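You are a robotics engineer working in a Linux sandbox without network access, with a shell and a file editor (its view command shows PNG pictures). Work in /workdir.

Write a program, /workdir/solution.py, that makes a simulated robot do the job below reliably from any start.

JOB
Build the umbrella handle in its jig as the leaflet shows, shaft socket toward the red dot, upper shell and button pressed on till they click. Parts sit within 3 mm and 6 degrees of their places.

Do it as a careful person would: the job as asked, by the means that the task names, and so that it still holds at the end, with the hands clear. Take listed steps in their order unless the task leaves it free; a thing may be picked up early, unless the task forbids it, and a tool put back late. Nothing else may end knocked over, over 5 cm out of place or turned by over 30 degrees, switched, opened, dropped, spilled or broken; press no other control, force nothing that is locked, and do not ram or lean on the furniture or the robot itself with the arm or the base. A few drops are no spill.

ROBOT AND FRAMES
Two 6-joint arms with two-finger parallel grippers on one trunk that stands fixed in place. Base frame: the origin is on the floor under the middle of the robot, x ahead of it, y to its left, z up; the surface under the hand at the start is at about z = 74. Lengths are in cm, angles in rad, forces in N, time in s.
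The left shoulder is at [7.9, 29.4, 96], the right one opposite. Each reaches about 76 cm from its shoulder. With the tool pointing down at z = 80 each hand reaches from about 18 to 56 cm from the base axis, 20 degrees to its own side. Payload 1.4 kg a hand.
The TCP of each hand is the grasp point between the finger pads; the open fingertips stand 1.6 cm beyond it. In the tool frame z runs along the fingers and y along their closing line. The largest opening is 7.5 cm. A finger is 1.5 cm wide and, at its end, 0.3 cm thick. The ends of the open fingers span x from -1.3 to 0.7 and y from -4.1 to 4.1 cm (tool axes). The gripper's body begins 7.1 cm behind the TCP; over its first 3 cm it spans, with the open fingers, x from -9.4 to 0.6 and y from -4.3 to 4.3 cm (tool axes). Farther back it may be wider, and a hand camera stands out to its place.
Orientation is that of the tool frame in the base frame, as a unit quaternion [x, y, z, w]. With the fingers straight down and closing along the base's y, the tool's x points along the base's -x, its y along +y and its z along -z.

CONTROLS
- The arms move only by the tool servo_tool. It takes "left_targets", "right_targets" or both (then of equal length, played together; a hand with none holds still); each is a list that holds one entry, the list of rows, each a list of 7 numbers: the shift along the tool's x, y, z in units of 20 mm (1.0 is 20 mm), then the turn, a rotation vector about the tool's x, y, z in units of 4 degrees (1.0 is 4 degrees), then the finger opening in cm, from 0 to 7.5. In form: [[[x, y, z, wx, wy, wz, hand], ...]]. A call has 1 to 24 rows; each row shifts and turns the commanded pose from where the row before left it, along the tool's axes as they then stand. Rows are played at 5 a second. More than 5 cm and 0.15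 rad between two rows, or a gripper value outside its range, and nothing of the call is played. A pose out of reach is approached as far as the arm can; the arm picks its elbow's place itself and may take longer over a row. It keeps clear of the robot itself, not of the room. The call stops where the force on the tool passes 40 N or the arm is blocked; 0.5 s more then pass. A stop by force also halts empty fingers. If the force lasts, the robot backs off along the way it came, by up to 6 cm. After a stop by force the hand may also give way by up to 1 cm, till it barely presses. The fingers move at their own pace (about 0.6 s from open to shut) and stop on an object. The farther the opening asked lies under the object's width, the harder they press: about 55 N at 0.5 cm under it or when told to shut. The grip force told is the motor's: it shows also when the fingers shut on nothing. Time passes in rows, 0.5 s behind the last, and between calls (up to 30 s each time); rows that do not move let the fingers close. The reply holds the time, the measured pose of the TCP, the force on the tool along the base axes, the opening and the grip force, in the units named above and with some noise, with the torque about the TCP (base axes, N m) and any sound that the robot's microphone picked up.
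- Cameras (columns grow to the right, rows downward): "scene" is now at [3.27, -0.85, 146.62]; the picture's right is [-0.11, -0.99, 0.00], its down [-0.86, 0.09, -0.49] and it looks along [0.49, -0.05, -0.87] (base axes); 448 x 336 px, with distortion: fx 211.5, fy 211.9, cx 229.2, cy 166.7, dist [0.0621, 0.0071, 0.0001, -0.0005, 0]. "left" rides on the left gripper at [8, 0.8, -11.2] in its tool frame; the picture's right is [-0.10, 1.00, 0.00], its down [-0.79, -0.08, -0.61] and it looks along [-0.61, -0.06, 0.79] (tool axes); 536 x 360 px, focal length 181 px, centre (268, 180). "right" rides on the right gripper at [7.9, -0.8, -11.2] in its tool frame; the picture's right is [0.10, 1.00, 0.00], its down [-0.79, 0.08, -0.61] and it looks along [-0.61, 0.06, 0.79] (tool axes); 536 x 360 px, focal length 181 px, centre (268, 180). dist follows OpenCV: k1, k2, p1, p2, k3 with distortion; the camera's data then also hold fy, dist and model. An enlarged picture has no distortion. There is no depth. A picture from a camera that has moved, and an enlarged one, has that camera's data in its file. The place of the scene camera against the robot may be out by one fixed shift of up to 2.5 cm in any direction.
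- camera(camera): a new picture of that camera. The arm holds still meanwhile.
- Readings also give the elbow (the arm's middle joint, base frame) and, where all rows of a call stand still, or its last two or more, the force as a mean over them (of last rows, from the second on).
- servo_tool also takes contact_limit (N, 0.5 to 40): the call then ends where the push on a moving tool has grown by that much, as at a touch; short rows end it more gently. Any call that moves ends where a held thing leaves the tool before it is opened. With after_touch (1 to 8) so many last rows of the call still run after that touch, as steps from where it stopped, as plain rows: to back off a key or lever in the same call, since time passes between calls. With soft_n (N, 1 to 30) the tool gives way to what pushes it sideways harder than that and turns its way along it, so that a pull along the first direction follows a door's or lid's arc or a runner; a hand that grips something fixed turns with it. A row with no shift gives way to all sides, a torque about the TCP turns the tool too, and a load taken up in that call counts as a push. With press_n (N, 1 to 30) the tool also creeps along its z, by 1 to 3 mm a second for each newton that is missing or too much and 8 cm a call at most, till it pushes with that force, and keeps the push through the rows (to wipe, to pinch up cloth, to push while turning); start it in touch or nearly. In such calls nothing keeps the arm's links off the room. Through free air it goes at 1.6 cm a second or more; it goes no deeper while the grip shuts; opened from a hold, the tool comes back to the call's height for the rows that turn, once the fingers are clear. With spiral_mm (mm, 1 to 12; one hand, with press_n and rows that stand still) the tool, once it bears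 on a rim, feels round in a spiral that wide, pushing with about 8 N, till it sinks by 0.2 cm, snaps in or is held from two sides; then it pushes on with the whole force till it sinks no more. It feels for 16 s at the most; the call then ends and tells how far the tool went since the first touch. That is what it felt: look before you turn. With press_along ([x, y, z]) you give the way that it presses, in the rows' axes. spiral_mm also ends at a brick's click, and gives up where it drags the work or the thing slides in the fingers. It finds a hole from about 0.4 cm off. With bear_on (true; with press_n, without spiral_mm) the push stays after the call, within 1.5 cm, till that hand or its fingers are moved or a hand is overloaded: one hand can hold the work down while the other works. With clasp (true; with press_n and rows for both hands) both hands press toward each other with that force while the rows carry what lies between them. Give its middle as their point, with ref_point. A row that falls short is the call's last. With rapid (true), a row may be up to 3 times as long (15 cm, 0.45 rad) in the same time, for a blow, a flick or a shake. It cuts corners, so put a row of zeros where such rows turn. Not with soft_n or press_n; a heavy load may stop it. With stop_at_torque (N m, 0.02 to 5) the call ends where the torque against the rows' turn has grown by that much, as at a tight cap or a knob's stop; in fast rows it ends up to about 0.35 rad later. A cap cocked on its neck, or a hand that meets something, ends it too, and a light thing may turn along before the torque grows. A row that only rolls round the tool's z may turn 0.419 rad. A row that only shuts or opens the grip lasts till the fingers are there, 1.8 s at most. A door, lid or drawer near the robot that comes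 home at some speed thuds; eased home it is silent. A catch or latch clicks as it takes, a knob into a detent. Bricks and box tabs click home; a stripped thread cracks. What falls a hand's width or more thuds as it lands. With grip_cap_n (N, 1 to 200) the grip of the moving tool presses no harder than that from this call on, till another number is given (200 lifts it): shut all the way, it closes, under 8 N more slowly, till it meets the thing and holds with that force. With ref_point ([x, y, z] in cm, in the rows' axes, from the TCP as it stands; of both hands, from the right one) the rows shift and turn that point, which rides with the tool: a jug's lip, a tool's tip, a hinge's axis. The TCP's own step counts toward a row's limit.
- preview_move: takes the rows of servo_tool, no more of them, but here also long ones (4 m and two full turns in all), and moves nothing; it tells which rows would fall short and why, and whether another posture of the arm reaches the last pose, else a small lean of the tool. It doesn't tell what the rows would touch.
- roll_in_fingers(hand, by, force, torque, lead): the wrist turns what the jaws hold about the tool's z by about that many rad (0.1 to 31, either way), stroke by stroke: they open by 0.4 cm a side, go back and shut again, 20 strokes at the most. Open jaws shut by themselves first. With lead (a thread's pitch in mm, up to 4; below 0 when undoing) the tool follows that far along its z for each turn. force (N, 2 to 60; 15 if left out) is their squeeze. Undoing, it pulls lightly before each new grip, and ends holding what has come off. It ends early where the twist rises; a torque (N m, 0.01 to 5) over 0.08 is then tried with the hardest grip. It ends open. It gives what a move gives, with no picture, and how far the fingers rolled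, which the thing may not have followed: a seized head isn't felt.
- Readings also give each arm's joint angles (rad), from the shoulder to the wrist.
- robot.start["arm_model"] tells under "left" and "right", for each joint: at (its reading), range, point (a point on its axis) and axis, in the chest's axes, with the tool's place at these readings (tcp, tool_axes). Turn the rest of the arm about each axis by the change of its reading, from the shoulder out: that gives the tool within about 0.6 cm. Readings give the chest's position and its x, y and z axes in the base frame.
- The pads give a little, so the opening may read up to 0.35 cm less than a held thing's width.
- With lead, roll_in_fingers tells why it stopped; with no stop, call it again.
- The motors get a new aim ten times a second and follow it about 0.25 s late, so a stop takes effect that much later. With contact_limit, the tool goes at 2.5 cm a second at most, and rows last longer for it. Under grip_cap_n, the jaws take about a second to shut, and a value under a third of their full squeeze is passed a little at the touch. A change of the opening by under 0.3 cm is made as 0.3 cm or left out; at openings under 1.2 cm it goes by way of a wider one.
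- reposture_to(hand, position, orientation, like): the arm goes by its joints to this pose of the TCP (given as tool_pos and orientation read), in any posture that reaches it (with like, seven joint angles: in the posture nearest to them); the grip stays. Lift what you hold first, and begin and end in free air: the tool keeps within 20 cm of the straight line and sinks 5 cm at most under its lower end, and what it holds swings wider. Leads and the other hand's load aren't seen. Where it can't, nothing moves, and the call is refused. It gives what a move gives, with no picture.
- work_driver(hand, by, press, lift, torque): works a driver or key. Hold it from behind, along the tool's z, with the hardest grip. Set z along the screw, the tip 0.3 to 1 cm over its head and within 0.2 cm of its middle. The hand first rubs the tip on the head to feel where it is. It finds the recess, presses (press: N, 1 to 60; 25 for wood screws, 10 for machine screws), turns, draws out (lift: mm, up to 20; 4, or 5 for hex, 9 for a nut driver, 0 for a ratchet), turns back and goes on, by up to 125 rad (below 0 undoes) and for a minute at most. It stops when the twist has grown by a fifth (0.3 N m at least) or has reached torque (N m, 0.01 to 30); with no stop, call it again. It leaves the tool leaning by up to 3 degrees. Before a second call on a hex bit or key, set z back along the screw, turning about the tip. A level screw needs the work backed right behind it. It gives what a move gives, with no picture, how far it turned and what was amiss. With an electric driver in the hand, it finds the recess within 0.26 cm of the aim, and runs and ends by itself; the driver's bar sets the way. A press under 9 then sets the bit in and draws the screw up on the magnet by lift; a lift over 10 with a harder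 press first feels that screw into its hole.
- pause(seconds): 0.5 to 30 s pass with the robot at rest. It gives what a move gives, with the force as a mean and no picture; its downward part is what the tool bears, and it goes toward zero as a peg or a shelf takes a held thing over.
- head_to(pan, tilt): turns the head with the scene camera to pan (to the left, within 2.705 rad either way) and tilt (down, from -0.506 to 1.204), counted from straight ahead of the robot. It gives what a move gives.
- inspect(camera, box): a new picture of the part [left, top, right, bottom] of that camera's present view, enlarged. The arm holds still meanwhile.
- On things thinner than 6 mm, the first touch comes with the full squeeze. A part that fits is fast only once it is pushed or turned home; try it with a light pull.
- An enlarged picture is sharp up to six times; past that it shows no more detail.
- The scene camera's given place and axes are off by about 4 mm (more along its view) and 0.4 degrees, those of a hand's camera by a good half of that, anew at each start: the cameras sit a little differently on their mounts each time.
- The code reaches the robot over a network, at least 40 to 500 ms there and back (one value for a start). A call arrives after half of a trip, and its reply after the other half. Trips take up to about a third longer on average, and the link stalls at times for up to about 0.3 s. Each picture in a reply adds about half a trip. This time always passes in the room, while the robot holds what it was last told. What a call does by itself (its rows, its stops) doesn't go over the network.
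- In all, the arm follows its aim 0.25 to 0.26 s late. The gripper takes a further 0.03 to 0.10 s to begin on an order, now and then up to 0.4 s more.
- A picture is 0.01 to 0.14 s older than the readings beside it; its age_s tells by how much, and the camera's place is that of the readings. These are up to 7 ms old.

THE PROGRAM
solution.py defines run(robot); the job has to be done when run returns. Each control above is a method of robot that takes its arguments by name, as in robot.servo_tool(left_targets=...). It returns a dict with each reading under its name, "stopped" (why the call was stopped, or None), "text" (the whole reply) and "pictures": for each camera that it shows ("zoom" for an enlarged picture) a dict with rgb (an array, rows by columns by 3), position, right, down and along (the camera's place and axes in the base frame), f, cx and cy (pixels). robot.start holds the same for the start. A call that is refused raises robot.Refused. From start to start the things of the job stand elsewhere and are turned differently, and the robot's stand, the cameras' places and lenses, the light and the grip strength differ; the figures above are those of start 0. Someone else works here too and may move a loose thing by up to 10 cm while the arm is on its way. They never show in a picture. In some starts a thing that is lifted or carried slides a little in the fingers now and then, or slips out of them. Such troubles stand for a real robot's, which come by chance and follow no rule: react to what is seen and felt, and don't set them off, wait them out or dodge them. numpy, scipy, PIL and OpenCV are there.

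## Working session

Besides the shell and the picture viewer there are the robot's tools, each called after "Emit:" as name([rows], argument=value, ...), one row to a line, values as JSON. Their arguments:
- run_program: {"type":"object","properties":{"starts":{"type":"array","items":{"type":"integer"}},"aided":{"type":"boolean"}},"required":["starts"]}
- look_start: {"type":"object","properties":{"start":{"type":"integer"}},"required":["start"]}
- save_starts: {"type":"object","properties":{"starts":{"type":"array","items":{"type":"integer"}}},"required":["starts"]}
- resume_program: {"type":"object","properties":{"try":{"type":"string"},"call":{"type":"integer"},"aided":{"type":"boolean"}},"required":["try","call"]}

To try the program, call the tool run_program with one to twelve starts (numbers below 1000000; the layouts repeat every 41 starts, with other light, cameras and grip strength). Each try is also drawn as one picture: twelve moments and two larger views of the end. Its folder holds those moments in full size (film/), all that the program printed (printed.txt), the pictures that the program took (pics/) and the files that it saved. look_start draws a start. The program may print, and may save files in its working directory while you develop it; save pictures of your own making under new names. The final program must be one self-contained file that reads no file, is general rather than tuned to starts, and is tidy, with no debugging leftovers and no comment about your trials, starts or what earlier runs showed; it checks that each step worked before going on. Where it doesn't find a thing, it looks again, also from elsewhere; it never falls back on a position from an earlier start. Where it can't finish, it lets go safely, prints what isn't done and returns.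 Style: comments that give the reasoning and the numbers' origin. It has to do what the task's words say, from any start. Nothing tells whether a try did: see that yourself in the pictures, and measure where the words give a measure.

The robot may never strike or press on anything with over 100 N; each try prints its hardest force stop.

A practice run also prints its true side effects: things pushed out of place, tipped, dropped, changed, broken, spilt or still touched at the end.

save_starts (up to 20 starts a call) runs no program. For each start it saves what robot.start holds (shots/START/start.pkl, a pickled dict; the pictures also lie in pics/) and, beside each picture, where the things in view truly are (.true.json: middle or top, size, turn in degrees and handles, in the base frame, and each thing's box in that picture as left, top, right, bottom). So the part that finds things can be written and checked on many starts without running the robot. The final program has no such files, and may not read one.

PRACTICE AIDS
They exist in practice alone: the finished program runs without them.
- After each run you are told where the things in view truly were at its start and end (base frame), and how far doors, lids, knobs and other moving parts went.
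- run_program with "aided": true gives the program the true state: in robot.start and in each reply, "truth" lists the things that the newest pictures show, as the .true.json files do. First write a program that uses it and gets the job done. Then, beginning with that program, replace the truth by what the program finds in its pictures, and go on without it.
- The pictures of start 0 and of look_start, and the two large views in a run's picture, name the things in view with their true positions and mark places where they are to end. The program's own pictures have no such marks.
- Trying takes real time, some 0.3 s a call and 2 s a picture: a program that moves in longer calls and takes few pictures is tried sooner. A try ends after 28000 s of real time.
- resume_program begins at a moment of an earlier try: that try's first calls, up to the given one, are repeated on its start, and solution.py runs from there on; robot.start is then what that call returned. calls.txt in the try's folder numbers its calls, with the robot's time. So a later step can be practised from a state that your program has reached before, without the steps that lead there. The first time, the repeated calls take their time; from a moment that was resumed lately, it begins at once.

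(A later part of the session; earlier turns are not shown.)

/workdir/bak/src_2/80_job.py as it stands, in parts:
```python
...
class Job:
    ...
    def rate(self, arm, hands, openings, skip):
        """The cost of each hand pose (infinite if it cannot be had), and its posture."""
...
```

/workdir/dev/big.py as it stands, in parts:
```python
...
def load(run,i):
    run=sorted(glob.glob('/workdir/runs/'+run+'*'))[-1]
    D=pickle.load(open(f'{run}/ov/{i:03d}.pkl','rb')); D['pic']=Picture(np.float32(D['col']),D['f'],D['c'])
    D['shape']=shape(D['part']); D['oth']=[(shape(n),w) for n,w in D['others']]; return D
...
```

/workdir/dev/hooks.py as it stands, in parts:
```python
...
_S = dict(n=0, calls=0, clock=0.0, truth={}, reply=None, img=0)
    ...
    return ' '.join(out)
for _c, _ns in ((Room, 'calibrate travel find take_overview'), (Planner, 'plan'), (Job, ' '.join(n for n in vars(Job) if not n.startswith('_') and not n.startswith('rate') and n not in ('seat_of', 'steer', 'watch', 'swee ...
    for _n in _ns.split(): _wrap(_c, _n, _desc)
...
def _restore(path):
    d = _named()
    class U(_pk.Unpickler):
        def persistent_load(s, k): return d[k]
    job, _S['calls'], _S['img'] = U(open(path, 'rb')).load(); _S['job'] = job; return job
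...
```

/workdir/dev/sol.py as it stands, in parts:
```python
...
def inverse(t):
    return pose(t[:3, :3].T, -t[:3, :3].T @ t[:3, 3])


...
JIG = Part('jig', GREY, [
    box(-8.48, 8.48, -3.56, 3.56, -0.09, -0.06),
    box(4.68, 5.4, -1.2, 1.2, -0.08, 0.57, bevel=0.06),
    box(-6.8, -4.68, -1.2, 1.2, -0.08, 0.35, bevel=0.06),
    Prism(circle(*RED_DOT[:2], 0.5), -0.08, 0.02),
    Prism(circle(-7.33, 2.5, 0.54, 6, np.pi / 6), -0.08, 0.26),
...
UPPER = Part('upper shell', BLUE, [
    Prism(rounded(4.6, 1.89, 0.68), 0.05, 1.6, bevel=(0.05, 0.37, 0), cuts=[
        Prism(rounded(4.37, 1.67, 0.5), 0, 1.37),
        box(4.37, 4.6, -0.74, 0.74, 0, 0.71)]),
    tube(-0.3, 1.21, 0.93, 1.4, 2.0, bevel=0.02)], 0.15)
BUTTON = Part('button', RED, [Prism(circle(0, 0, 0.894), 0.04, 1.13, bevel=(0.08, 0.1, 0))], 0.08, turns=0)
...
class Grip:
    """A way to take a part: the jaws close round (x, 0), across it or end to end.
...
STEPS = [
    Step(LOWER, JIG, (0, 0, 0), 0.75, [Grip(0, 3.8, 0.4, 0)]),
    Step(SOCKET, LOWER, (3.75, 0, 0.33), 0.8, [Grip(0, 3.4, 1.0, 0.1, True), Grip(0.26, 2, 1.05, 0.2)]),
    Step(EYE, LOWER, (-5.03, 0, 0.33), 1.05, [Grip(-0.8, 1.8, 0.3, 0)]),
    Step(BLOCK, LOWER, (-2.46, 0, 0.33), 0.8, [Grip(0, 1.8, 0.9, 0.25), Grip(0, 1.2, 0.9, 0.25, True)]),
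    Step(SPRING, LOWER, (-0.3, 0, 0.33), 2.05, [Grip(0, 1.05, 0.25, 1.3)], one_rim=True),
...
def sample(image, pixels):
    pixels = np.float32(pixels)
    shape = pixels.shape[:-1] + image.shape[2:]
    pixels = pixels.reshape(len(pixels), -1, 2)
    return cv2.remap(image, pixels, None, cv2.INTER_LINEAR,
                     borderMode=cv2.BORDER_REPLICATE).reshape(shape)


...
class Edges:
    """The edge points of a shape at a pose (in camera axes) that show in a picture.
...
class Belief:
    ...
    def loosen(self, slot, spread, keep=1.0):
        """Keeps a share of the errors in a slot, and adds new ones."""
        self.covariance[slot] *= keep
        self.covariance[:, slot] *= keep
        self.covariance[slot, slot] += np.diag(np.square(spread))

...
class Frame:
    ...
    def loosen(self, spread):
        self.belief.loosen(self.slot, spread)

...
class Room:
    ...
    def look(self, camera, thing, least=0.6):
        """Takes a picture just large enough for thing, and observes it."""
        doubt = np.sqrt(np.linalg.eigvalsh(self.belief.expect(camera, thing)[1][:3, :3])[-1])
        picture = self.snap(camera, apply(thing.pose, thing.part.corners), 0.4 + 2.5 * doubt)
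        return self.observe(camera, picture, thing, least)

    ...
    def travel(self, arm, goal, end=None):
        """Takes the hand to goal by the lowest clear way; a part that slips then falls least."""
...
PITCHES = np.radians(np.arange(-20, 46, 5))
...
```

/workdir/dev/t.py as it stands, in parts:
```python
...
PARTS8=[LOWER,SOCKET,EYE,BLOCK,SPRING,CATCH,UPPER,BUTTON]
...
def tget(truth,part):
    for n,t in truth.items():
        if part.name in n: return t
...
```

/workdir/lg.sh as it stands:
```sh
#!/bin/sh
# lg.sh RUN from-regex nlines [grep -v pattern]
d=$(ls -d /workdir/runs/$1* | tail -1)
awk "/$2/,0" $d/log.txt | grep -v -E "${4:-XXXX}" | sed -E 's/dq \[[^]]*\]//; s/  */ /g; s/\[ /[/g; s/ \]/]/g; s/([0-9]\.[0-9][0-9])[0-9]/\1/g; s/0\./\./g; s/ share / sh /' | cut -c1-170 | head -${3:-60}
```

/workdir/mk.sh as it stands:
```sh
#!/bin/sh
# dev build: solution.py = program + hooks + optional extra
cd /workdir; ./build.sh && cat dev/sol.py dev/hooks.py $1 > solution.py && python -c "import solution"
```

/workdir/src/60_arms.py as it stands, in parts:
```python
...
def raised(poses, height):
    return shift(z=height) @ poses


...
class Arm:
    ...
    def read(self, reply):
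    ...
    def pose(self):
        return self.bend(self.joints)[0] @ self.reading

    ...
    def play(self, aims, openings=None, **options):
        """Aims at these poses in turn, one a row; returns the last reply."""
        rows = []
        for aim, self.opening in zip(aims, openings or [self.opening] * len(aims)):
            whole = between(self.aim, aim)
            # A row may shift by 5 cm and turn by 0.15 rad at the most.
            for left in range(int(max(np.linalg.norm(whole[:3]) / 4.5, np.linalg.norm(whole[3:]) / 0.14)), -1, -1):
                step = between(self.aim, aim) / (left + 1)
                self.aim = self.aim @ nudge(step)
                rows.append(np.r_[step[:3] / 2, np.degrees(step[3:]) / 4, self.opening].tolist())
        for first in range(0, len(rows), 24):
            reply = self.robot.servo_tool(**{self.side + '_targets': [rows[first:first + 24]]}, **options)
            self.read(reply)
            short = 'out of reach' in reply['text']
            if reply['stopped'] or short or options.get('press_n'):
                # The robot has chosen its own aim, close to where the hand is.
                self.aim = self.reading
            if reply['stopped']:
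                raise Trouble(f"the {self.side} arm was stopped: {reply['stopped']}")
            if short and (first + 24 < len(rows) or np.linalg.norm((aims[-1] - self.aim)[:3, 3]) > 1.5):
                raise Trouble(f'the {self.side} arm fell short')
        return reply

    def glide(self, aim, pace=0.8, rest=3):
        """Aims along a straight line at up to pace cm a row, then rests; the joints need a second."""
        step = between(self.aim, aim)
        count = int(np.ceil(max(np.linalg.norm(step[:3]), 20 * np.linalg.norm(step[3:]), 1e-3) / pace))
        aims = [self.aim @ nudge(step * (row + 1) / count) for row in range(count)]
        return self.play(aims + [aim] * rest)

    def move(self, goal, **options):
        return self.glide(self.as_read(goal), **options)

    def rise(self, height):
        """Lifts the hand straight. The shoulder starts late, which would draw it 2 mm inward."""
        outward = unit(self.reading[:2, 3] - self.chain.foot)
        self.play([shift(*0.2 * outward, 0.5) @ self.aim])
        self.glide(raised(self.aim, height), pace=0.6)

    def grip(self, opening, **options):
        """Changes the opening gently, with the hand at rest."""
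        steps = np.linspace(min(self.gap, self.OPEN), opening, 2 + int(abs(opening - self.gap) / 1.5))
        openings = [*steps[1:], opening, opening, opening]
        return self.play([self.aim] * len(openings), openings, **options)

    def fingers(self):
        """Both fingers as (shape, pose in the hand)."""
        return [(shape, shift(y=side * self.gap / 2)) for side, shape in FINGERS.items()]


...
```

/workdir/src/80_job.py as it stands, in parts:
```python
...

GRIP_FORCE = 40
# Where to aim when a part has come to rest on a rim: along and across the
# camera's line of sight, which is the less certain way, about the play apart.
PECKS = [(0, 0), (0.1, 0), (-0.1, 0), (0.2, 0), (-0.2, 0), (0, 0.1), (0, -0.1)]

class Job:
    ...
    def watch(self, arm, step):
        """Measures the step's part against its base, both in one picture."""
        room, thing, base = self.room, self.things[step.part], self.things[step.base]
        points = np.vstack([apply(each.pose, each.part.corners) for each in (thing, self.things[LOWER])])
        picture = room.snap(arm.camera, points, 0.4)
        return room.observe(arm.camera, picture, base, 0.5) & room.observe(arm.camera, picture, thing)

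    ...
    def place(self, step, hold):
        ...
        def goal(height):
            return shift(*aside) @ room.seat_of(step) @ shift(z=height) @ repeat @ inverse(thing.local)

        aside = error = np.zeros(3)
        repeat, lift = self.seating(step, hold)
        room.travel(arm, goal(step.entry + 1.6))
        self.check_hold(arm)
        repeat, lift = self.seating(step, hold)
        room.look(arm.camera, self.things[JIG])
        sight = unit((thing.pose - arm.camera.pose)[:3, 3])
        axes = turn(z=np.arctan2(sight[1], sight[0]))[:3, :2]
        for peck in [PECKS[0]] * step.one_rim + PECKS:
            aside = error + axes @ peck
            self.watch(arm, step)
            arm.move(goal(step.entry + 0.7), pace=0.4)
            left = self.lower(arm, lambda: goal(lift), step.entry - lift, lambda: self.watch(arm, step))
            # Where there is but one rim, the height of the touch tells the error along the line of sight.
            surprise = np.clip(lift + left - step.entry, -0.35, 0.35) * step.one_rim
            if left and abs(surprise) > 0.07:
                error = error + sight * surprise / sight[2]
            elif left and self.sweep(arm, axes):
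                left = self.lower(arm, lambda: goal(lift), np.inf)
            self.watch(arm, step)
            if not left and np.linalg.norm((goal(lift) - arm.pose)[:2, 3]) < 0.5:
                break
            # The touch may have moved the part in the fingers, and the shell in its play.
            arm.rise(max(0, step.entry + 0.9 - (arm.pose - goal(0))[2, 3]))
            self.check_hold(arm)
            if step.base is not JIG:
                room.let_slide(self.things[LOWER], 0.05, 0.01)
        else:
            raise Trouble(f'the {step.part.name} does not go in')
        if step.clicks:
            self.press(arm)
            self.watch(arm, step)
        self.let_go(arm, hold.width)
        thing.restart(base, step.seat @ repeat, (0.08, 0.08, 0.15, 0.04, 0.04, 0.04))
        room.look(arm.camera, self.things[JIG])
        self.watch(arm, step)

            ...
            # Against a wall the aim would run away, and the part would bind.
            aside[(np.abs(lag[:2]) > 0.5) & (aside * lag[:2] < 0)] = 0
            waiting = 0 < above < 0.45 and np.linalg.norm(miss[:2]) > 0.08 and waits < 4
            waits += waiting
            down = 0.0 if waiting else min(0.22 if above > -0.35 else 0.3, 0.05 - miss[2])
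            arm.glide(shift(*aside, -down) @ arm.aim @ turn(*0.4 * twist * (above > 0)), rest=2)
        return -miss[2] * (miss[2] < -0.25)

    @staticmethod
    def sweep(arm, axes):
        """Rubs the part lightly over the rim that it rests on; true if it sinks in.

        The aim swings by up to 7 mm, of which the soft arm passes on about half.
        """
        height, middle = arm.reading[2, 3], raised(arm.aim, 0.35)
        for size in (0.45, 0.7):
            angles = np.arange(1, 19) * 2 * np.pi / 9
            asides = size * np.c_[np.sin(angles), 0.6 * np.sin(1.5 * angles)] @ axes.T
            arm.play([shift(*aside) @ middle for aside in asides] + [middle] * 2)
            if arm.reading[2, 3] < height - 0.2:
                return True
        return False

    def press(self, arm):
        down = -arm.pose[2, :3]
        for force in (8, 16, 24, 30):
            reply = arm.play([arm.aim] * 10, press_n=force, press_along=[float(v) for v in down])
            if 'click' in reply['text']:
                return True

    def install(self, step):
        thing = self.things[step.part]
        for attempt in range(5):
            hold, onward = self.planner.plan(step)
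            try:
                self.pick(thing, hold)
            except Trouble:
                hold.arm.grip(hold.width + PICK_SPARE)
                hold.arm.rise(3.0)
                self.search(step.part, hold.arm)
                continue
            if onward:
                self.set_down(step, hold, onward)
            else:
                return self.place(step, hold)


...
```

```bash
cd /workdir; ./lg.sh 024_start6 'place spring' 150 '#.*ok|watch True|>> lower|travel' | sed -E 's/F \[[^]]*\] gap [0-9.]+ rel/rel/' | cut -c1-150
```

```text
[233 401.8] >> place spring right w1.05 grip pitch 20 cost .0
[239 417.8] #111 right lower shell BAD sup .37 col .49 sh .68 chi .3 d 17 off [-.00 -.00 -.00] [-. -. -.] est-true [.88 .30 -.23]
[239 417.8] watch False rel [.00 -.35 3.61] [.7 .5 9.8]
[240 421.0] gl r [44.53 7.12 8.04] r-a [-.09 -.04 .14] rel [.03 -.08 2.88] [. .4 9.2]
[242 422.8] gl r [44.67 7.16 79.79] r-a [.02 -.07 .12] rel [.02 .06 2.64] [.3 -.1 9.4]
[244 424.8] gl r [44.69 7.1 79.59] r-a [.07 -.17 .17] rel [.12 .08 2.45] [.5 -.2 9.1]
[246 427.2] gl r [44.65 7.33 79.44] r-a [.08 -.01 .25] rel [-.12 .03 2.3] [.4 . 9.3]
[248 428.9] gl r [44.65 7.2 79.38] r-a [.06 -.04 .2] rel [.02 .02 2.24] [. -. 9.4]
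[250 43.6] gl r [44.68 7.21 79.46] r-a [.08 -.04 .24] rel [.02 .04 2.32] [-.1 -. 89.9]
[252 432.9] gl r [44.68 7.23 79.4] r-a [.1 -.03 .42] rel [.00 .04 2.26] [. .1 9.1]
[254 434.7] gl r [44.72 7.23 79.4] r-a [.14 -.04 .63] rel [.01 .06 2.27] [.2 -. 9.1]
[256 436.9] gl r [44.7 7.26 79.37] r-a [.16 -.03 .82] rel [-.00 .05 2.25] [.4 -. 9.1]
[260 44.6] gl r [44.72 7.25 79.65] r-a [.02 -.15 -.08] rel [.01 .04 2.53] [-.3 .1 9.1]
[263 443.2] gl r [44.41 7.12 8.1] r-a [-.01 -.12 .02] rel [.15 -.3 2.98] [-.3 .1 89.9]
[265 445.4] gl r [44.49 7.17 79.89] r-a [.06 -.14 .06] rel [.10 -.21 2.77] [.1 . 9.]
[267 447.4] gl r [44.47 7.28 79.77] r-a [.09 -.08 .2] rel [-.02 -.23 2.66] [.4 .1 9.2]
[269 449.2] gl r [44.4 7.17 79.4] r-a [.05 -.16 .1] rel [.10 -.31 2.29] [-.2 .3 9.3]
[271 45.9] gl r [44.46 7.33 79.48] r-a [.09 -.07 .29] rel [-.06 -.23 2.37] [.3 -.2 9.3]
[273 452.9] gl r [44.49 7.21 78.95] r-a [.14 -.13 .05] rel [.06 -.22 1.85] [.2 .1 89.9]
[274 454.8] gl r [44.38 7.28 78.76] r-a [.07 -.09 .16] rel [-.01 -.33 1.66] [.1 .3 9.]
[275 456.6] gl r [44.38 7.27 78.62] r-a [.04 -.09 .2] rel [.00 -.33 1.51] [.1 .1 89.9]
[276 456.6] >> let_go right
[279 461.7] gl r [44.41 7.23 81.25] r-a [-.08 -.28 -.62] F [.1, .04, -.68] gap 1.86 
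[281 461.7] CHECKPOINT 5 281
[281 461.7] >> install catch
[281 461.7] >> plan catch
[281 461.7] >> pick catch left w1.4 grip pitch -15 cost 1.9
[290 494.5] gl l [22.32 -11.83 78.14] r-a [.1 -.16 .32] F [-.33, .14, .63] gap 2.82 
[292 496.8] gl l [22.25 -11.7 76.33] r-a [. -.04 .31] F [-.83, .56, .83] gap 2.82 
[294 498.4] gl l [22.27 -11.74 75.96] r-a [.03 -.12 .34] F [-.25, .21, .77] gap 2.82 
[296 50.1] gl l [22.2 -11.63 75.75] r-a [-.03 -.08 .24] F [.41, -.73, .13] gap 2.82 
[298 501.8] gl l [22.21 -11.63 75.73] r-a [-.07 -.06 .16] F [-.74, .11, .42] gap 2.82 
[300 503.4] gl l [22.21 -11.61 75.76] r-a [-.11 -.02 .11] F [-.84, 1.22, .36] gap 2.82 
[302 505.7] servo_tool left {'grip_cap_n': 40} [] pos [21.83, -11.07, 75.96] F [-.27, .05, .11] gap 1.35 36.7
[304 508.3] gl l [22.16 -11.59 77.28] r-a [-.26 .19 -.38] F [.18, -.23, -1.14] gap 1.35 
[305 508.3] >> place catch left w1.4 grip pitch -15 cost 1.9
[312 526.2] gl l [44.77 6.73 79.96] r-a [-.19 -.32 .17] rel [.30 -.20 2.01] [-.1 . .]
[314 528.0] gl l [44.81 7. 79.6] r-a [-.27 -.23 .01] rel [.02 -.16 1.64] [-.3 .2 .2]
[316 529.6] gl l [44.97 6.93 79.55] r-a [-.2 -.31 .18] rel [.10 .00 1.59] [-. -.1 .]
[318 531.4] gl l [44.94 6.95 79.52] r-a [-.21 -.37 .18] rel [.08 -.02 1.56] [-.1 -.1 .1]
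[320 533.1] gl l [45.01 7.08 79.49] r-a [-.16 -.29 .15] rel [-.05 .03 1.54] [-. -.1 .1]
[322 534.9] gl l [45.01 7.08 79.51] r-a [-.14 -.28 .15] rel [-.05 .04 1.55] [-. -. .1]
[324 536.6] gl l [45.02 7.1 79.49] r-a [-.1 -.24 .14] rel [-.06 .05 1.53] [-. -. .2]
[326 538.3] gl l [44.92 7.21 79.07] r-a [-.16 -.11 -.06] rel [-.18 -.04 1.11] [-.4 .2 -.1]
[328 54.0] gl l [44.9 7.19 79.05] r-a [-.2 -.03 .15] rel [-.16 -.06 1.09] [-.2 .2 -.1]
[330 541.6] gl l [44.96 7.15 79.03] r-a [-.17 . .35] rel [-.12 -.00 1.08] [-.2 .2 -.3]
[332 543.3] gl l [45.04 7.1 78.92] r-a [-.09 .02 .44] rel [-.07 .08 .96] [-.2 .2 -.2]
[334 545.0] gl l [44.99 7.05 78.9] r-a [-.08 .01 .63] rel [-.02 .03 .95] [-.1 .1 -.1]
[336 546.8] gl l [44.97 7.04 78.57] r-a [-.07 -.01 .51] rel [-.01 .01 .61] [-.2 .2 -.1]
[337 548.0] gl l [44.96 7.06 78.21] r-a [-.06 . .45] rel [-.03 .00 .26] [-.2 .2 -.1]
[338 548.0] >> let_go left
[341 553.2] gl l [44.99 6.97 8.74] r-a [-.19 -. -.52] F [-.04, .16, -.76] gap 2.76 
[343 553.2] CHECKPOINT 6 343
[343 553.2] >> install upper shell
[343 553.2] >> plan upper shell
[343 553.2] >> pick upper shell left w3.8 grip pitch -5 cost .2
[348 565.5] gl l [35.65 4.76 78.23] r-a [.11 -.16 .4] F [-.13, .62, .96] gap 5.16 
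[350 567.9] gl l [35.61 4.8 76.33] r-a [.06 -.14 .31] F [-.03, .16, .96] gap 5.16 
[352 569.6] gl l [35.54 4.86 75.93] r-a [.05 -.19 .31] F [-.01, -.25, .62] gap 5.16 
[354 571.3] gl l [35.51 4.93 75.77] r-a [.01 -.19 .24] F [.52, -.47, .15] gap 5.16 
[356 573.1] gl l [35.52 4.97 75.73] r-a [-.01 -.17 .15] F [.09, -.51, -.19] gap 5.16 
[358 574.8] gl l [35.48 4.95 75.7] r-a [-.08 -.19 .04] F [.89, -1.06, -.29] gap 5.16 
[360 576.5] gl l [35.51 4.99 75.72] r-a [-.11 -.18 -.04] F [-.17, -.49, -.07] gap 5.16 
[361 578.3] servo_tool left {'grip_cap_n': 40} [] pos [34.49, 5.59, 75.92] F [-.26, -.25, .02] gap 3.75 34.2
[363 58.9] gl l [35.52 5.04 77.39] r-a [-.27 -.02 -.36] F [-.25, .12, -.82] gap 3.75 
[364 58.9] >> place upper shell left w3.8 grip pitch -5 cost .2
[369 588.5] #202 left lower shell BAD sup .32 col .88 sh .10 chi 1.3 d 18 off [-.01 .00 -.00] [-. -.1 -.] est-true [.81 .37 -.25]
[369 588.5] watch False rel [.17 -.12 2.12] [-. .2 .]
[370 591.6] gl l [44.97 6.58 79.85] r-a [.05 -.28 .45] rel [.28 .05 1.85] [.3 -.1 -.1]
[372 593.4] gl l [44.93 6.62 79.58] r-a [.04 -.35 .35] rel [.22 .01 1.58] [.3 -. -.2]
[374 595.0] gl l [44.83 6.86 79.15] r-a [-.05 -.26 .17] rel [-.02 -.09 1.15] [. .1 -.2]
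[376 596.7] gl l [44.8 6.95 79.04] r-a [-.11 -.21 .15] rel [-.11 -.12 1.04] [-.2 .3 -.]
[378 598.5] gl l [44.94 6.86 79.03] r-a [-.05 -.23 .12] rel [-.02 .01 1.04] [-.1 .2 .]
[380 60.1] gl l [44.99 6.79 78.99] r-a [. -.28 .28] rel [.04 .07 .99] [.2 .1 .]
[382 601.9] gl l [44.97 6.92 78.91] r-a [-. -.18 .15] rel [-.08 .04 .91] [-. .1 .]
[384 603.6] gl l [44.95 6.94 78.85] r-a [.01 -.14 .14] rel [-.09 .02 .85] [-.2 . .1]
[386 605.4] gl l [44.96 6.85 78.78] r-a [.03 -.17 .32] rel [-.00 .03 .79] [-.1 -. -.1]
[388 607.2] gl l [45.03 6.85 78.58] r-a [.12 -.2 .37] rel [.00 .11 .58] [-. -.1 -.]
[390 609.0] gl l [44.98 6.92 78.35] r-a [.13 -.13 .38] rel [-.08 .07 .35] [.1 -.1 .1]
[391 61.2] gl l [44.97 6.92 78.14] r-a [.17 -.08 .39] rel [-.08 .05 .14] [.1 -.1 .]
[392 611.5] gl l [44.98 6.86 78.06] r-a [.22 -.09 .5] rel [-.01 .07 .07] [.2 -.1 .]
[393 611.5] #224 left lower shell BAD sup .00 col .00 sh .00 chi .4 d 16 off [.05 -.02 .04] [. -. -.1] est-true [.80 .36 -.25]
[393 611.5] watch False rel [-.01 .07 .07] [.2 -.1 .]
[393 611.5] >> press left
[394 614.6] servo_tool left {'press_n': 8, 'press_along': [-.0855025998165573, .0136831496328881, .994387163653832]} [] pos [43.85, 7.28, 78.21] F [-.
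[395 617.2] servo_tool left {'press_n': 16, 'press_along': [-.0855025998165573, .0136831496328881, .994387163653832]} ['heard: snap'] pos [43.82, 7.34
[396 619.8] servo_tool left {'press_n': 24, 'press_along': [-.0855025998165573, .0136831496328881, .994387163653832]} [] pos [43.84, 7.36, 77.91] F [-
[397 622.4] servo_tool left {'press_n': 30, 'press_along': [-.0855025998165573, .0136831496328881, .994387163653832]} [] pos [43.87, 7.39, 77.78] F [-
[398 622.4] #226 left lower shell BAD sup .00 col .00 sh .00 chi .0 d 16 off [. . .] [. . .] est-true [.90 .36 -.25]
[398 622.4] watch False rel [-.19 .19 -.44] [2. 2.2 .4]
[398 622.4] >> let_go left
[401 627.6] gl l [45.44 6.45 76.32] r-a [.26 -.41 -4.77] F [2.26, -2.73, 11.96] gap 5.16 
[403 627.6] CHECKPOINT 7 403
[403 627.6] >> install button
[403 627.6] >> plan button
[403 627.6] >> pick button left w1.8 grip pitch -5 cost .2
[407 641.6] #231 left button BAD sup .38 col .50 sh 1.00 chi 16.6 d 15 off [-.19 1.14 -.34] [.9 .5 -.9] est-true [1.16 -1.18 -.23]
[407 641.6] << TROUBLE in pick the button is not where it was
[410 646.6] gl l [29.64 -4.29 75.64] r-a [-.79 .46 -7.66] F [.5, .12, -.57] gap 3.21 
[410 646.6] >> search button left
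[411 646.6] >> find left button
[411 646.6] << find True
[411 646.6] >> plan button
[411 646.6] >> pick button left w1.8 grip pitch -10 cost .4
[415 654.1] gl l [29.82 -4.32 75.61] r-a [-.32 -.62 -2.36] F [.42, 4.04, 18.07] gap 3.21 
[417 656.4] gl l [29.86 -4.35 75.6] r-a [-.31 -.63 -.55] F [1.6, 4.58, 25.13] gap 3.21 
[419 658.0] gl l [29.97 -4.33 75.7] r-a [-.5 -1.07 -.79] F [1.86, 1.79, 23.07] gap 3.21 
[421 659.8] gl l [3. -4.29 75.75] r-a [-.7 -1.49 -.97] F [3.07, -.4, 22.17] gap 3.21 
[423 661.4] gl l [3.06 -4.22 75.75] r-a [-.85 -1.85 -1.18] F [2.23, -.49, 21.41] gap 3.18 
[425 663.1] gl l [3.13 -4.15 75.79] r-a [-.98 -2.17 -1.35] F [1.99, -1.41, 2.6] gap 3.18 
[427 664.8] gl l [3.16 -4.11 75.8] r-a [-1.12 -2.49 -1.51] F [.87, -1.77, 19.37] gap 3.18 
[428 667.0] servo_tool left {'grip_cap_n': 40} [] pos [29.31, -3.14, 76.06] F [1.06, -.02, 2.15] gap 1.68 33.7
[430 669.6] gl l [3.07 -3.48 75.76] r-a [-1.32 -1.74 -3.49] F [1.8, -1.75, 12.55] gap 1.68 
[431 669.6] >> place button left w1.8 grip pitch -10 cost .4
[431 669.6] << TROUBLE in place the button sits too badly in the fingers
[431 669.6] << TROUBLE in install the button sits too badly in the fingers
[431 669.6] Traceback (most recent call last):
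 File "solution.py", line 2040, in run
 try: globals().get('_custom', _run)(_S['proxy'])
 ~~~~~~~~~~~~~~~~~~~~~~~~~~~~~~^^^^^^^^^^^^^
 File "solution.py", line 2046, in _custom
 for step in STEPS[4:]: job.install(step)
 ~~~~~~~~~~~^^^^^^
 File "solution.py", line 2034, in _inst
 _checkpoint(self, STEPS.index(step)); return _install(self, step)
 ~~~~~~~~^^^^^^^^^^^^
 File "solution.py", line 1979, in g
 try: r = f(*a, **k)
 ~^^^^^^^^^
 File "solution.py", line 1899, in install
 return self.place(step, hold)
 ~~~~~~~~~~^^^^^^^^^^^^
 File "solution.py", line 1979, in g
 try: r = f(*a, **k)
 ~^^^^^^^^^
 File "solution.py", line 1800, in place
 repeat, lift = self.seating(step, hold)
 ~~~~~~~~~~~~^^^^^^^^^^^^
 File "solution.py", line 1789, in seating
 raise Trouble(f'the {step.part.name} sits too badly in the fingers')
<run_path>.Trouble: the button sits too badly in the fingers
```

View /workdir/runs/024_start6/film.png

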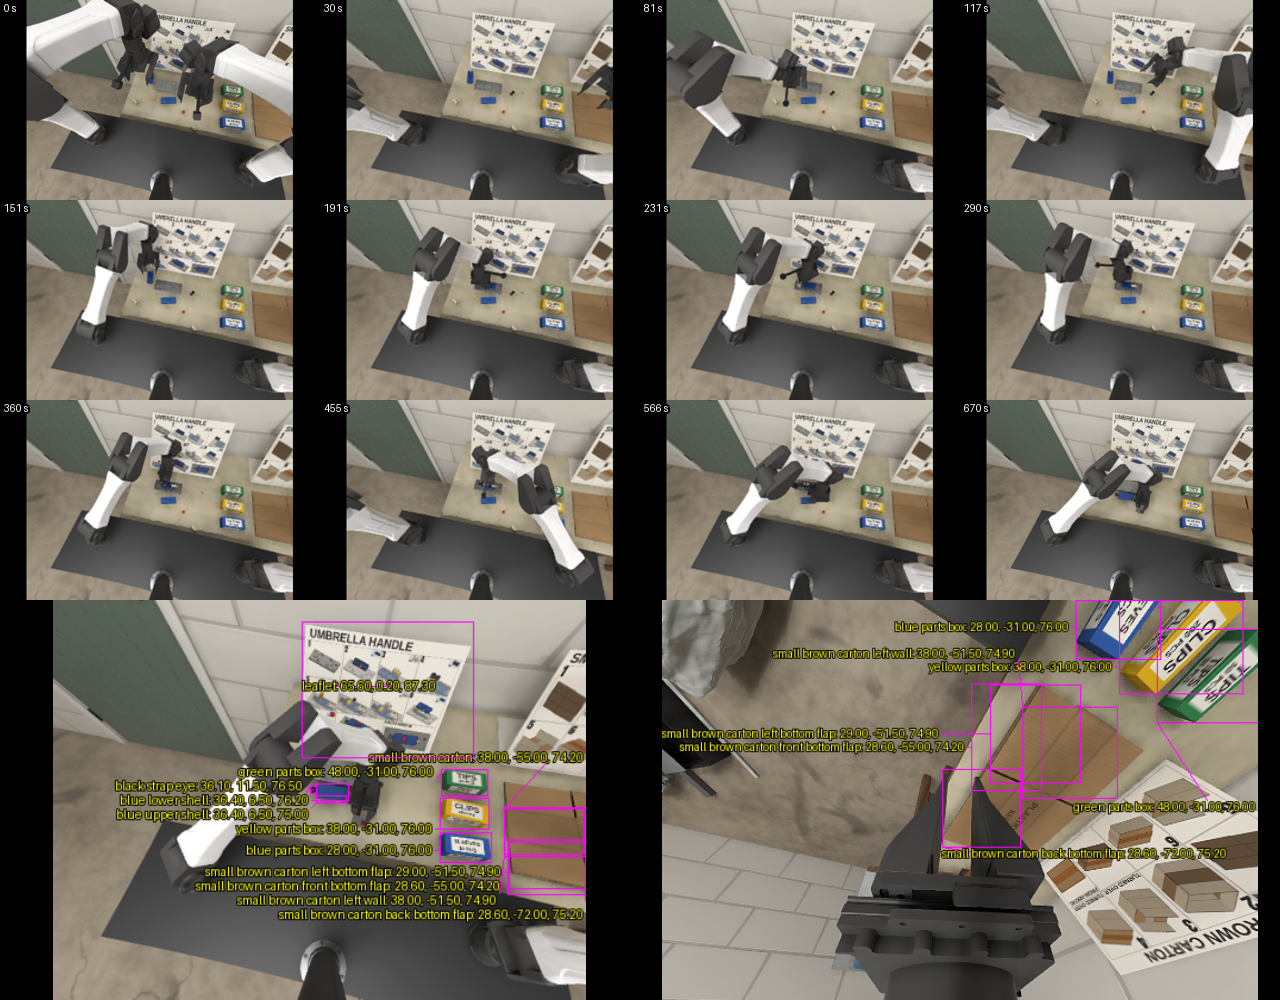

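```bash
cd /workdir/dev; cat > q1.py <<'E'
from big import *
for i in (201,222,225,227):
    D=load('024_start6',i); T=D['truth']
    print(i,[(p.name[:5],t['centre'],t['foot_top_z']) for p in PARTS8[:-1] if (t:=tget(T,p))])
E
python q1.py; cd ..; python - <<'E'
def sub(f,a,b):
    s=open(f).read(); assert s.count(a)==1,(f,a,s.count(a)); open(f,'w').write(s.replace(a,b))
sub('src/60_arms.py'," or short or options.get('press_n'):"," or short:")
s=open('src/80_job.py').read()
a=s.index('    def press(self'); b=s.index('    def install')
s=s[:a]+'''    @staticmethod
    def press(arm):
        """Pushes straight down, by about 3 N more each time, till something snaps; then eases off."""
        start, snapped = arm.aim, False
        for _ in range(16):
            reply = arm.glide(raised(arm.aim, -0.6), pace=0.3)
            snapped = 'snap' in reply['text']
            if snapped or reply[arm.side + '_mean force'][2] > PRESS_FORCE:
                break
        arm.glide(start, pace=0.6)
        return snapped

    def push_home(self, step, arm):
        """Presses on the middle of a part that lies loosely in its place, with the shut fingers."""
        room, thing = self.room, self.things[step.part]
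        hands = np.array([Grip(0, 0, step.part.high[2], 0).hand(yaw, pitch)
                          for yaw in np.radians(np.arange(0, 360, 15)) for pitch in PITCHES])
        costs = self.planner.rate(arm, raised(thing.pose @ hands, 0.5), 0, [thing]) - 8 * -hands[:, 2, 2]
        hand = inverse(pose(thing.pose[:3, :3])) @ pose((thing.pose @ hands[costs.argmin()])[:3, :3])
        hand = hands[costs.argmin()]
        room.travel(arm, raised(thing.pose @ hand, 2.5))
        self.watch(arm, step)
        arm.grip(0, grip_cap_n=GRIP_FORCE)
        arm.move(raised(thing.pose @ hand, 0.8), pace=0.4)
        self.lower(arm, lambda: raised(thing.pose @ hand, -0.1), 0.1, lambda: room.look(arm.camera, self.things[JIG]))
        snapped = self.press(arm)
        arm.rise(3.0)
        arm.grip(4.0)
        return snapped

'''+s[b:]
s=s.replace("GRIP_FORCE = 40\n","GRIP_FORCE = 40\n# Push fits go home under 6 to 30 N; the robot stops a move at 40.\nPRESS_FORCE = 32\n")
s=s.replace('''        if step.clicks:
            self.press(arm)
''','''        if step.part is UPPER:
            self.press(arm)
''').replace('''        room.look(arm.camera, self.things[JIG])
        self.watch(arm, step)

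    def lower''','''        room.look(arm.camera, self.things[JIG])
        self.watch(arm, step)
        if step.part is BUTTON:
            self.push_home(step, arm)
            thing.loosen((0, 0, 0.3, 0, 0, 0))
            self.watch(arm, step)

    def lower''')
open('src/80_job.py','w').write(s)
s=open('dev/hooks.py').read()
s=s.replace("'sweep', 'seating', 'check_hold')","'sweep', 'press', 'seating', 'check_hold')")
open('dev/hooks.py','w').write(s)
E
cat > dev/x5.py <<'E'
def _custom(robot):
    job=_restore('/workdir/runs/024_start6/ck_6_343.pkl'); _S['terr']=1
    for step in STEPS[6:]: job.install(step)
E
./mk.sh dev/x5.py; wc -l runs/024_start6/calls.txt; sed -n 342,345p runs/024_start6/calls.txt
```

```text
201 [('lower', [44.1, 6.5, 76.2], [75.0, 77.4]), ('shaft', [44.1, 2.8, 76.4], [75.4, 77.4]), ('strap', [44.1, 11.5, 75.9], [75.4, 76.4]), ('lock ', [44.1, 9.0, 76.2], [75.4, 77.1]), ('sprin', [44.1, 6.8, 75.8], [75.4, 76.3]), ('catch', [44.1, 6.3, 76.8], [76.3, 77.3]), ('upper', [43.9, 6.2, 79.5], [78.5, 80.5])]
222 [('lower', [44.1, 6.5, 76.2], [75.0, 77.4]), ('shaft', [44.1, 2.8, 76.4], [75.4, 77.4]), ('strap', [44.1, 11.5, 75.9], [75.4, 76.4]), ('lock ', [44.1, 9.0, 76.2], [75.4, 77.1]), ('sprin', [44.1, 6.8, 75.8], [75.4, 76.3]), ('catch', [44.1, 6.3, 76.8], [76.3, 77.3]), ('upper', [44.1, 6.4, 78.1], [77.0, 79.1])]
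225 [('lower', [44.1, 6.5, 76.2], [75.0, 77.4]), ('shaft', [44.1, 2.8, 76.4], [75.4, 77.4]), ('strap', [44.1, 11.5, 75.9], [75.4, 76.4]), ('lock ', [44.1, 9.0, 76.3], [75.4, 77.1]), ('sprin', [44.1, 6.8, 75.8], [75.4, 76.3]), ('catch', [44.1, 6.3, 76.8], [76.3, 77.3]), ('upper', [44.0, 6.5, 77.6], [76.5, 78.6])]
227 [('lower', [44.0, 6.5, 76.2], [75.0, 77.4]), ('shaft', [44.1, 2.8, 76.4], [75.4, 77.4]), ('strap', [44.1, 11.5, 75.9], [75.4, 76.4]), ('lock ', [44.1, 8.9, 76.2], [75.4, 77.1]), ('sprin', [44.1, 6.8, 75.8], [75.4, 76.3]), ('catch', [44.0, 6.3, 76.8], [76.3, 77.3]), ('upper', [44.0, 6.5, 77.4], [76.4, 78.4])]
1935 lines
431 runs/024_start6/calls.txt
342 553.3 s inspect
343 553.7 s inspect
344 560.1 s servo_tool
345 561.1 s servo_tool
```

Emit:
resume_program(try="024_start6", call=343, aided=true)

```text
start 6: the program ran to its end; ended at 745 s after 144 calls; force stops 0; side effects: none; picture: runs/025_start6/film.png
truly, at the start (base frame, cm): blue lower shell middle [48.2, 19.2, 75.2], turned -168.0 degrees; cream shaft socket middle [29.7, 23.6, 75.0], turned 55.0 degrees; white catch middle [21.6, -11.8, 74.5], turned 51.0 degrees; yellow lock block middle [34.0, 13.2, 74.8], turned -83.0 degrees; black strap eye middle [42.5, -8.7, 74.5], turned -35.0 degrees; blue upper shell middle [34.7, 4.6, 75.0], turned -76.0 degrees; red button middle [29.4, -5.2, 74.6], turned -159.0 degrees; blue parts box middle [28.0, -31.0, 76.0], turned -86.0 degrees; yellow parts box middle [38.0, -31.0, 76.0], turned -93.0 degrees; green parts box middle [48.0, -31.0, 76.0], turned -88.0 degrees; leaflet middle [65.6, 0.2, 87.3], turned -90.0 degrees
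truly, at the end (base frame, cm): blue lower shell middle [44.0, 6.5, 76.2], turned -90.0 degrees; cream shaft socket middle [44.0, 2.7, 76.4], turned -90.0 degrees; steel spring middle [44.0, 6.7, 75.8], turned -170.0 degrees; yellow lock block middle [44.0, 8.9, 76.2], turned -90.0 degrees; black strap eye middle [44.0, 11.5, 75.9], turned -89.0 degrees; blue upper shell middle [44.0, 6.5, 77.4], turned -90.0 degrees; red button middle [44.0, 6.8, 78.6], turned 122.0 degrees; leaflet middle [65.6, 0.2, 87.3], turned -90.0 degrees; small brown carton left bottom flap middle [29.0, -51.5, 74.9], turned to 0.0 degrees (shut 90.0, open 0.0); small brown carton front bottom flap middle [28.6, -55.0, 74.2], turned to 0.0 degrees (shut 90.0, open 0.0); blue parts box middle [28.0, -31.0, 76.0], turned -86.0 degrees; small brown carton left wall middle [38.0, -51.5, 74.9], turned to 2.0 degrees (shut 90.0, open 0.0); small brown carton back bottom flap middle [28.6, -72.0, 75.2], turned to 0.0 degrees (shut 90.0, open 0.0); small brown carton middle [38.0, -55.0, 74.2], turned -90.0 degrees; green parts box middle [48.0, -31.0, 76.0], turned -88.0 degrees; yellow parts box middle [38.0, -31.0, 76.0], turned -93.0 degrees
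truly, parts that move: small brown carton left bottom flap turns from 90 (shut) to 0 (open) degrees: 0 at the start, 0 to 0 on the way, 0 at the end; small brown carton front bottom flap turns from 90 (shut) to 0 (open) degrees: 0 at the start, 0 to 0 on the way, 0 at the end; small brown carton left wall turns from 90 (shut) to 0 (open) degrees: 2 at the start, 2 to 2 on the way, 2 at the end; small brown carton back bottom flap turns from 90 (shut) to 0 (open) degrees: 0 at the start, 0 to 0 on the way, 0 at the end; small brown carton back wall turns from 90 (shut) to 0 (open) degrees: 178 at the start, 178 to 178 on the way, 178 at the end; small brown carton left top flap turns from 90 (shut) to 0 (open) degrees: 0 at the start, 0 to 0 on the way, 0 at the end; small brown carton front top flap turns from 90 (shut) to 0 (open) degrees: 0 at the start, 0 to 0 on the way, 0 at the end
calls 487 clock 745 real 291 cpu 15
```

```bash
cd /workdir; ./lg.sh 025_start6 'place upper' 150 '#.*ok|>> lower|travel' | awk '/pick button/{p=1} /place button/{p=0} !p' | sed -E 's/gap [0-9.]+ rel/rel/' | cut -c1-150 | tail -n +22
```

```text
[379 596.2] gl l [45.16 6.82 78.88] r-a [.09 -.06 .33] F [-.32, .22, .32] rel [-.01 .26 .88] [.5 -.2 .3]
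[380 596.2] watch True rel [-.05 .26 .86] [.5 -.2 .3]
[381 597.8] gl l [44.98 6.84 78.56] r-a [.07 -.03 .26] F [1.96, -.63, -.07] rel [-.03 .07 .56] [.2 -.3 .2]
[382 597.8] watch True rel [-.06 .07 .53] [.2 -.3 .2]
[383 599.5] gl l [45.04 6.81 78.46] r-a [.19 -.04 .4] F [-.31, .42, .49] rel [-.00 .13 .46] [.3 -.3 .2]
[384 60.6] gl l [44.87 6.84 78.22] r-a [.11 .02 .38] F [.87, .3, 1.22] rel [-.04 -.02 .22] [.3 -.3 .3]
[385 601.9] gl l [44.88 6.83 78.21] r-a [.11 .04 .64] F [-1.63, 1.67, 1.59] rel [-.02 -.01 .21] [.3 -.3 .3]
[386 603.1] gl l [44.89 6.8 78.19] r-a [.11 .04 .88] F [-.56, .9, 2.08] rel [-.00 -.01 .19] [.3 -.3 .3]
[387 604.3] gl l [44.91 6.77 78.12] r-a [.12 .02 1.05] F [-2.99, 2.24, 3.41] rel [.02 .01 .11] [.5 -.1 .3]
[388 605.5] gl l [44.92 6.77 78.11] r-a [.14 .01 1.21] F [-2.27, 1.61, 3.28] rel [.02 .02 .10] [.5 -.1 .3]
[389 605.5] #221 left lower shell BAD sup .00 col .00 sh .00 chi 1.0 d 16 off [.10 -.01 .10] [.1 -.1 -.1] est-true [.90 .35 -.25]
[389 605.5] watch False rel [.02 .02 .11] [.5 -.1 .3]
[390 607.4] gl l [44.96 6.81 78.09] r-a [.19 .05 1.79] F [-1.15, .79, 5.26] rel [-.01 .07 .09] [.7 -. .3]
[391 609.0] gl l [44.99 6.8 78.05] r-a [.23 .05 2.35] F [-2.17, 1.36, 7.19] rel [-.02 .10 .05] [.7 .3 .3]
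[392 61.6] gl l [45. 6.8 78.02] r-a [.24 .05 2.91] F [-2.08, .83, 9.34] rel [-.01 .11 .02] [.8 .3 .3]
[393 612.2] gl l [45.01 6.83 77.99] r-a [.26 .08 3.48] F [-2.94, 1.15, 11.17] rel [-.04 .13 -.00] [.8 .3 .3]
[394 613.8] gl l [45.04 6.83 77.95] r-a [.29 .09 4.04] F [-3.44, 1.41, 12.89] rel [-.05 .15 -.04] [.9 .4 .4]
[395 615.4] servo_tool left {} ['heard: snap'] pos [43.82, 7.23, 78.0] F [-3.41, 2.43, 14.8] gap 3.75 33.9
[395 615.4] gl l [45.01 6.84 77.84] r-a [.27 .1 4.53] F [-3.41, 2.43, 14.8] rel [-.06 .13 -.15] [1. .6 .4]
[396 617.8] gl l [45.01 6.86 78.] r-a [.27 .12 1.09] F [.82, -.34, 3.44] rel [-.08 .12 .00] [1. .6 .4]
[397 617.8] #223 left lower shell BAD sup .00 col .00 sh .00 chi .0 d 16 off [. . .] [. . .] est-true [.90 .45 -.25]
[397 617.8] watch False rel [-.08 .12 .00] [1. .6 .4]
[397 617.8] >> let_go left
[400 622.8] gl l [44.68 6.77 8.03] r-a [-.21 .16 -.35] F [-.14, .05, -.94] gap 5.25 
[402 622.8] #226 left lower shell BAD sup .00 col .00 sh .00 chi .7 d 18 off [-.00 -.00 -.00] [-. -. -.] est-true [.90 .35 -.25]
[402 622.8] watch False rel [-.01 -.04 .09] [.3 .1 .2]
[402 622.8] CHECKPOINT 7 402
[402 622.8] >> install button
[402 622.8] >> plan button
[418 645.4] >> place button left w1.8 grip pitch 5 cost .1
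[424 657.6] watch True rel [-.04 -.10 2.91] [-.1 -.4 149.6]
[430 686.6] gl l [44.69 7.27 8.62] r-a [-.08 -.07 -.29] F [-.59, .61, -.26] rel [.06 -.09 1.44] [. .8 15.6]
[431 686.6] #239 left button BAD sup .88 col .20 sh .60 chi .0 d 15 off [. . -.] [.1 -.1 .] est-true [.92 .34 -.36]
[431 686.6] watch False rel [-.00 -.02 1.42] [.3 .8 15.8]
[432 688.1] gl l [44.84 7.3 8.58] r-a [-.01 -.13 -.08] F [.6, -.38, -.18] rel [.05 .05 1.41] [.3 .5 15.5]
[433 688.1] #241 left button BAD sup .91 col .20 sh .60 chi .1 d 15 off [.00 . -.00] [.1 -. .] est-true [.96 .27 -.36]
[433 688.1] watch False rel [.06 .01 1.42] [.4 .5 15.5]
[434 689.7] gl l [44.81 7.26 8.53] r-a [.01 -.2 -.15] F [1.63, -.95, .14] rel [.09 .03 1.36] [.4 .3 15.3]
[435 689.7] #243 left button BAD sup .94 col .18 sh .60 chi .1 d 15 off [. -. -.00] [. -. -.] est-true [.87 .33 -.41]
[435 689.7] watch False rel [.11 .02 1.37] [.5 .3 15.2]
[436 691.2] gl l [44.73 7.34 8.36] r-a [-.05 -.17 -.32] F [1.82, -1.28, -.2] rel [.02 -.06 1.19] [.1 .1 14.9]
[437 691.2] #245 left button BAD sup .92 col .16 sh .60 chi .1 d 15 off [-. -. .] [. -.1 -.] est-true [.94 .33 -.38]
[437 691.2] watch False rel [.11 -.12 1.20] [.1 .1 14.7]
[438 692.8] gl l [44.69 7.25 8.38] r-a [-.11 -.24 -.31] F [.86, -.4, -.3] rel [.11 -.10 1.21] [.2 .2 14.6]
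[439 692.8] #247 left button BAD sup .90 col .16 sh .60 chi .1 d 15 off [. .00 -.00] [.1 -. .] est-true [.94 .33 -.38]
[439 692.8] watch False rel [.11 -.12 1.20] [.2 .2 14.6]
[440 694.3] gl l [44.71 7.32 8.37] r-a [-.16 -.24 -.31] F [-1.17, .25, -.1] rel [.03 -.08 1.20] [.2 .2 14.6]
[441 694.3] #249 left button BAD sup .89 col .17 sh .60 chi .1 d 15 off [-. . .] [. -. -.] est-true [.87 .29 -.36]
[441 694.3] watch False rel [.05 -.08 1.22] [.2 .2 14.6]
[442 695.8] gl l [44.86 7.36 8.38] r-a [-.07 -.24 -.09] F [.15, -.36, .72] rel [.01 .06 1.22] [.1 -.1 15.]
[443 695.8] #251 left button BAD sup .90 col .15 sh .60 chi .2 d 15 off [-. . -.] [. -. .] est-true [.89 .35 -.37]
[443 695.8] watch False rel [-.00 .03 1.21] [.1 -. 14.9]
[444 697.4] gl l [44.94 7.29 8.34] r-a [.06 -.32 .09] F [-1.14, .63, .35] rel [.08 .15 1.18] [.4 -.4 14.9]
[445 697.4] #253 left button BAD sup .90 col .15 sh .60 chi .2 d 15 off [-.00 . -.] [.1 -. .] est-true [.91 .34 -.39]
[445 697.4] watch False rel [.10 .15 1.19] [.5 -.4 14.9]
[446 698.9] gl l [44.88 7.35 8.2] r-a [.08 -.3 .16] F [1.24, -1.03, .51] rel [.03 .09 1.04] [.3 -.4 14.9]
[447 698.9] #255 left button BAD sup .88 col .14 sh .60 chi .1 d 15 off [-.00 -. .00] [. -.1 -.] est-true [.95 .32 -.34]
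[447 698.9] watch False rel [.02 .09 1.05] [.3 -.4 14.9]
[448 70.5] gl l [44.83 7.39 8.03] r-a [.07 -.28 .2] F [.31, -.22, .45] rel [-.00 .04 .87] [.3 -.4 14.9]
[449 70.5] #257 left button BAD sup .89 col .17 sh .40 chi .4 d 15 off [.00 -. -.00] [.1 -.1 .] est-true [.91 .35 -.40]
[449 70.5] watch False rel [-.00 .06 .88] [.4 -.4 14.9]
[450 702.1] gl l [44.84 7.39 79.92] r-a [.09 -.27 .3] F [.16, -.54, 1.1] rel [-.00 .05 .76] [.4 -.4 14.9]
[451 702.1] #259 left button BAD sup .87 col .17 sh .39 chi .2 d 15 off [.00 . -.00] [.1 -.1 -.] est-true [.85 .30 -.35]
[451 702.1] watch False rel [.04 .00 .73] [.3 -.4 14.9]
[451 702.1] >> let_go left
[454 707.5] gl l [44.73 7.39 82.52] r-a [-.17 -.14 -.56] F [-.28, .11, -1.11] gap 3.15 
[456 707.5] watch True rel [.08 .04 .48] [1.3 -.2 15.3]
[456 707.5] >> push_home button left
[458 713.5] watch True rel [-.05 .03 .69] [1.3 1.2 15.4]
[459 716.3] servo_tool left {'grip_cap_n': 40} [] pos [43.97, 6.77, 83.22] F [-1.99, .92, .02] gap .0 38.7
[460 718.3] gl l [44.95 6.75 81.66] r-a [.13 -.39 .32] F [-1.08, .62, .15] gap .0 
[462 719.9] gl l [44.87 6.97 81.34] r-a [.12 -.43 .16] F [-.05, -.21, .29] gap .0 
[464 721.5] gl l [44.81 7.02 81.16] r-a [.09 -.46 .21] F [1.04, -.67, .64] gap .0 
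[466 723.1] gl l [44.74 7.13 8.95] r-a [.01 -.42 .22] F [1.16, -.93, .08] gap .0 
[468 724.7] gl l [44.74 7.13 8.94] r-a [-.04 -.43 .22] F [.36, -.12, .48] gap .0 
[470 726.5] gl l [44.76 7.18 8.92] r-a [-.07 -.39 .21] F [-.62, .13, .34] gap .0 
[472 728.0] gl l [44.79 7.19 8.78] r-a [-.08 -.36 .3] F [-3.46, 1.77, 1.09] gap .0 
[474 729.6] gl l [44.81 7.17 8.8] r-a [-.09 -.35 .5] F [-.03, -.29, 2.19] gap .0 
[476 731.1] gl l [44.8 7.19 8.8] r-a [-.1 -.32 .71] F [.58, -.18, 3.02] gap .0 
[478 732.6] gl l [44.81 7.16 8.79] r-a [-.11 -.32 .91] F [1.24, -.87, 4.44] gap .0 
[480 734.5] gl l [44.79 7.1 8.77] r-a [-.12 -.39 1.49] F [2.16, -.75, 6.73] gap .0 
[481 736.1] gl l [44.8 7.07 8.73] r-a [-.12 -.43 2.05] F [.21, -.01, 7.72] gap .0 
[482 737.7] servo_tool left {} ['heard: snap'] pos [44.04, 7.3, 8.83] F [-.86, .75, 9.73] gap .0 38.1
[482 737.7] gl l [44.8 7.12 8.61] r-a [-.13 -.38 2.53] F [-.86, .75, 9.73] gap .0 
[483 739.5] gl l [44.79 7.12 8.7] r-a [-.14 -.39 .83] F [-2.9, 1.42, 1.71] gap .0 
[485 742.7] gl l [44.94 7.04 82.8] r-a [-.18 -.38 -.54] F [.42, -.11, -.79] gap .0 
[486 745.1] << push_home True
[487 745.1] watch True rel [-.04 .03 .58] [1.4 1.5 15.7]
```

```bash
cd /workdir/dev; cat > q1.py <<'E'
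from big import *
for run,i in (('025_start6',228),('025_start6',233),('025_start6',239),('025_start6',251),('025_start6',262)):
    D=load(run,i); p=D['pic']; e=Edges(p,D['shape'],D['fit'],D['oth']); ins=(e.pixels-2*e.normals)[e.outline]
    for d in (2,5):
        c=sample(p.smooth,(e.pixels-d*e.normals)[e.outline])[:,:]; L=np.log(c.reshape(-1,3)); f=np.c_[L[:,0]-L[:,1],L[:,2]-L[:,1],np.log(c.reshape(-1,3).mean(1))]
        print(i,D['part'],d,np.percentile(f,[10,50,90],axis=0).T.round(2).tolist())
E
python q1.py; rm -f ../tmp/a.png; python big.py 025_start6 228,239,251,262,218,227 3 1
```

```text
228 BUTTON 2 [[0.34, 0.86, 1.0], [-0.04, -0.01, 0.02], [-0.82, -0.68, -0.53]]
228 BUTTON 5 [[0.48, 1.01, 1.08], [-0.04, 0.02, 0.05], [-0.83, -0.67, -0.64]]
233 BUTTON 2 [[0.51, 0.65, 0.9], [-0.07, -0.03, 0.05], [-1.33, -0.86, -0.79]]
233 BUTTON 5 [[0.61, 0.77, 0.98], [-0.05, -0.0, 0.08], [-1.3, -0.89, -0.8]]
239 BUTTON 2 [[0.28, 0.67, 0.95], [0.19, 0.25, 0.45], [-1.55, -1.02, -0.7]]
239 BUTTON 5 [[0.4, 0.81, 1.05], [0.05, 0.19, 0.36], [-1.75, -1.12, -0.72]]
251 BUTTON 2 [[0.26, 0.72, 0.98], [0.18, 0.3, 0.46], [-1.5, -1.05, -0.77]]
251 BUTTON 5 [[0.38, 0.81, 1.08], [0.06, 0.24, 0.41], [-1.71, -1.19, -0.79]]
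262 BUTTON 2 [[0.77, 0.84, 0.9], [0.07, 0.17, 0.21], [-0.7, -0.61, -0.35]]
262 BUTTON 5 [[0.65, 0.9, 1.01], [0.05, 0.07, 0.15], [-0.72, -0.67, -0.25]]
```

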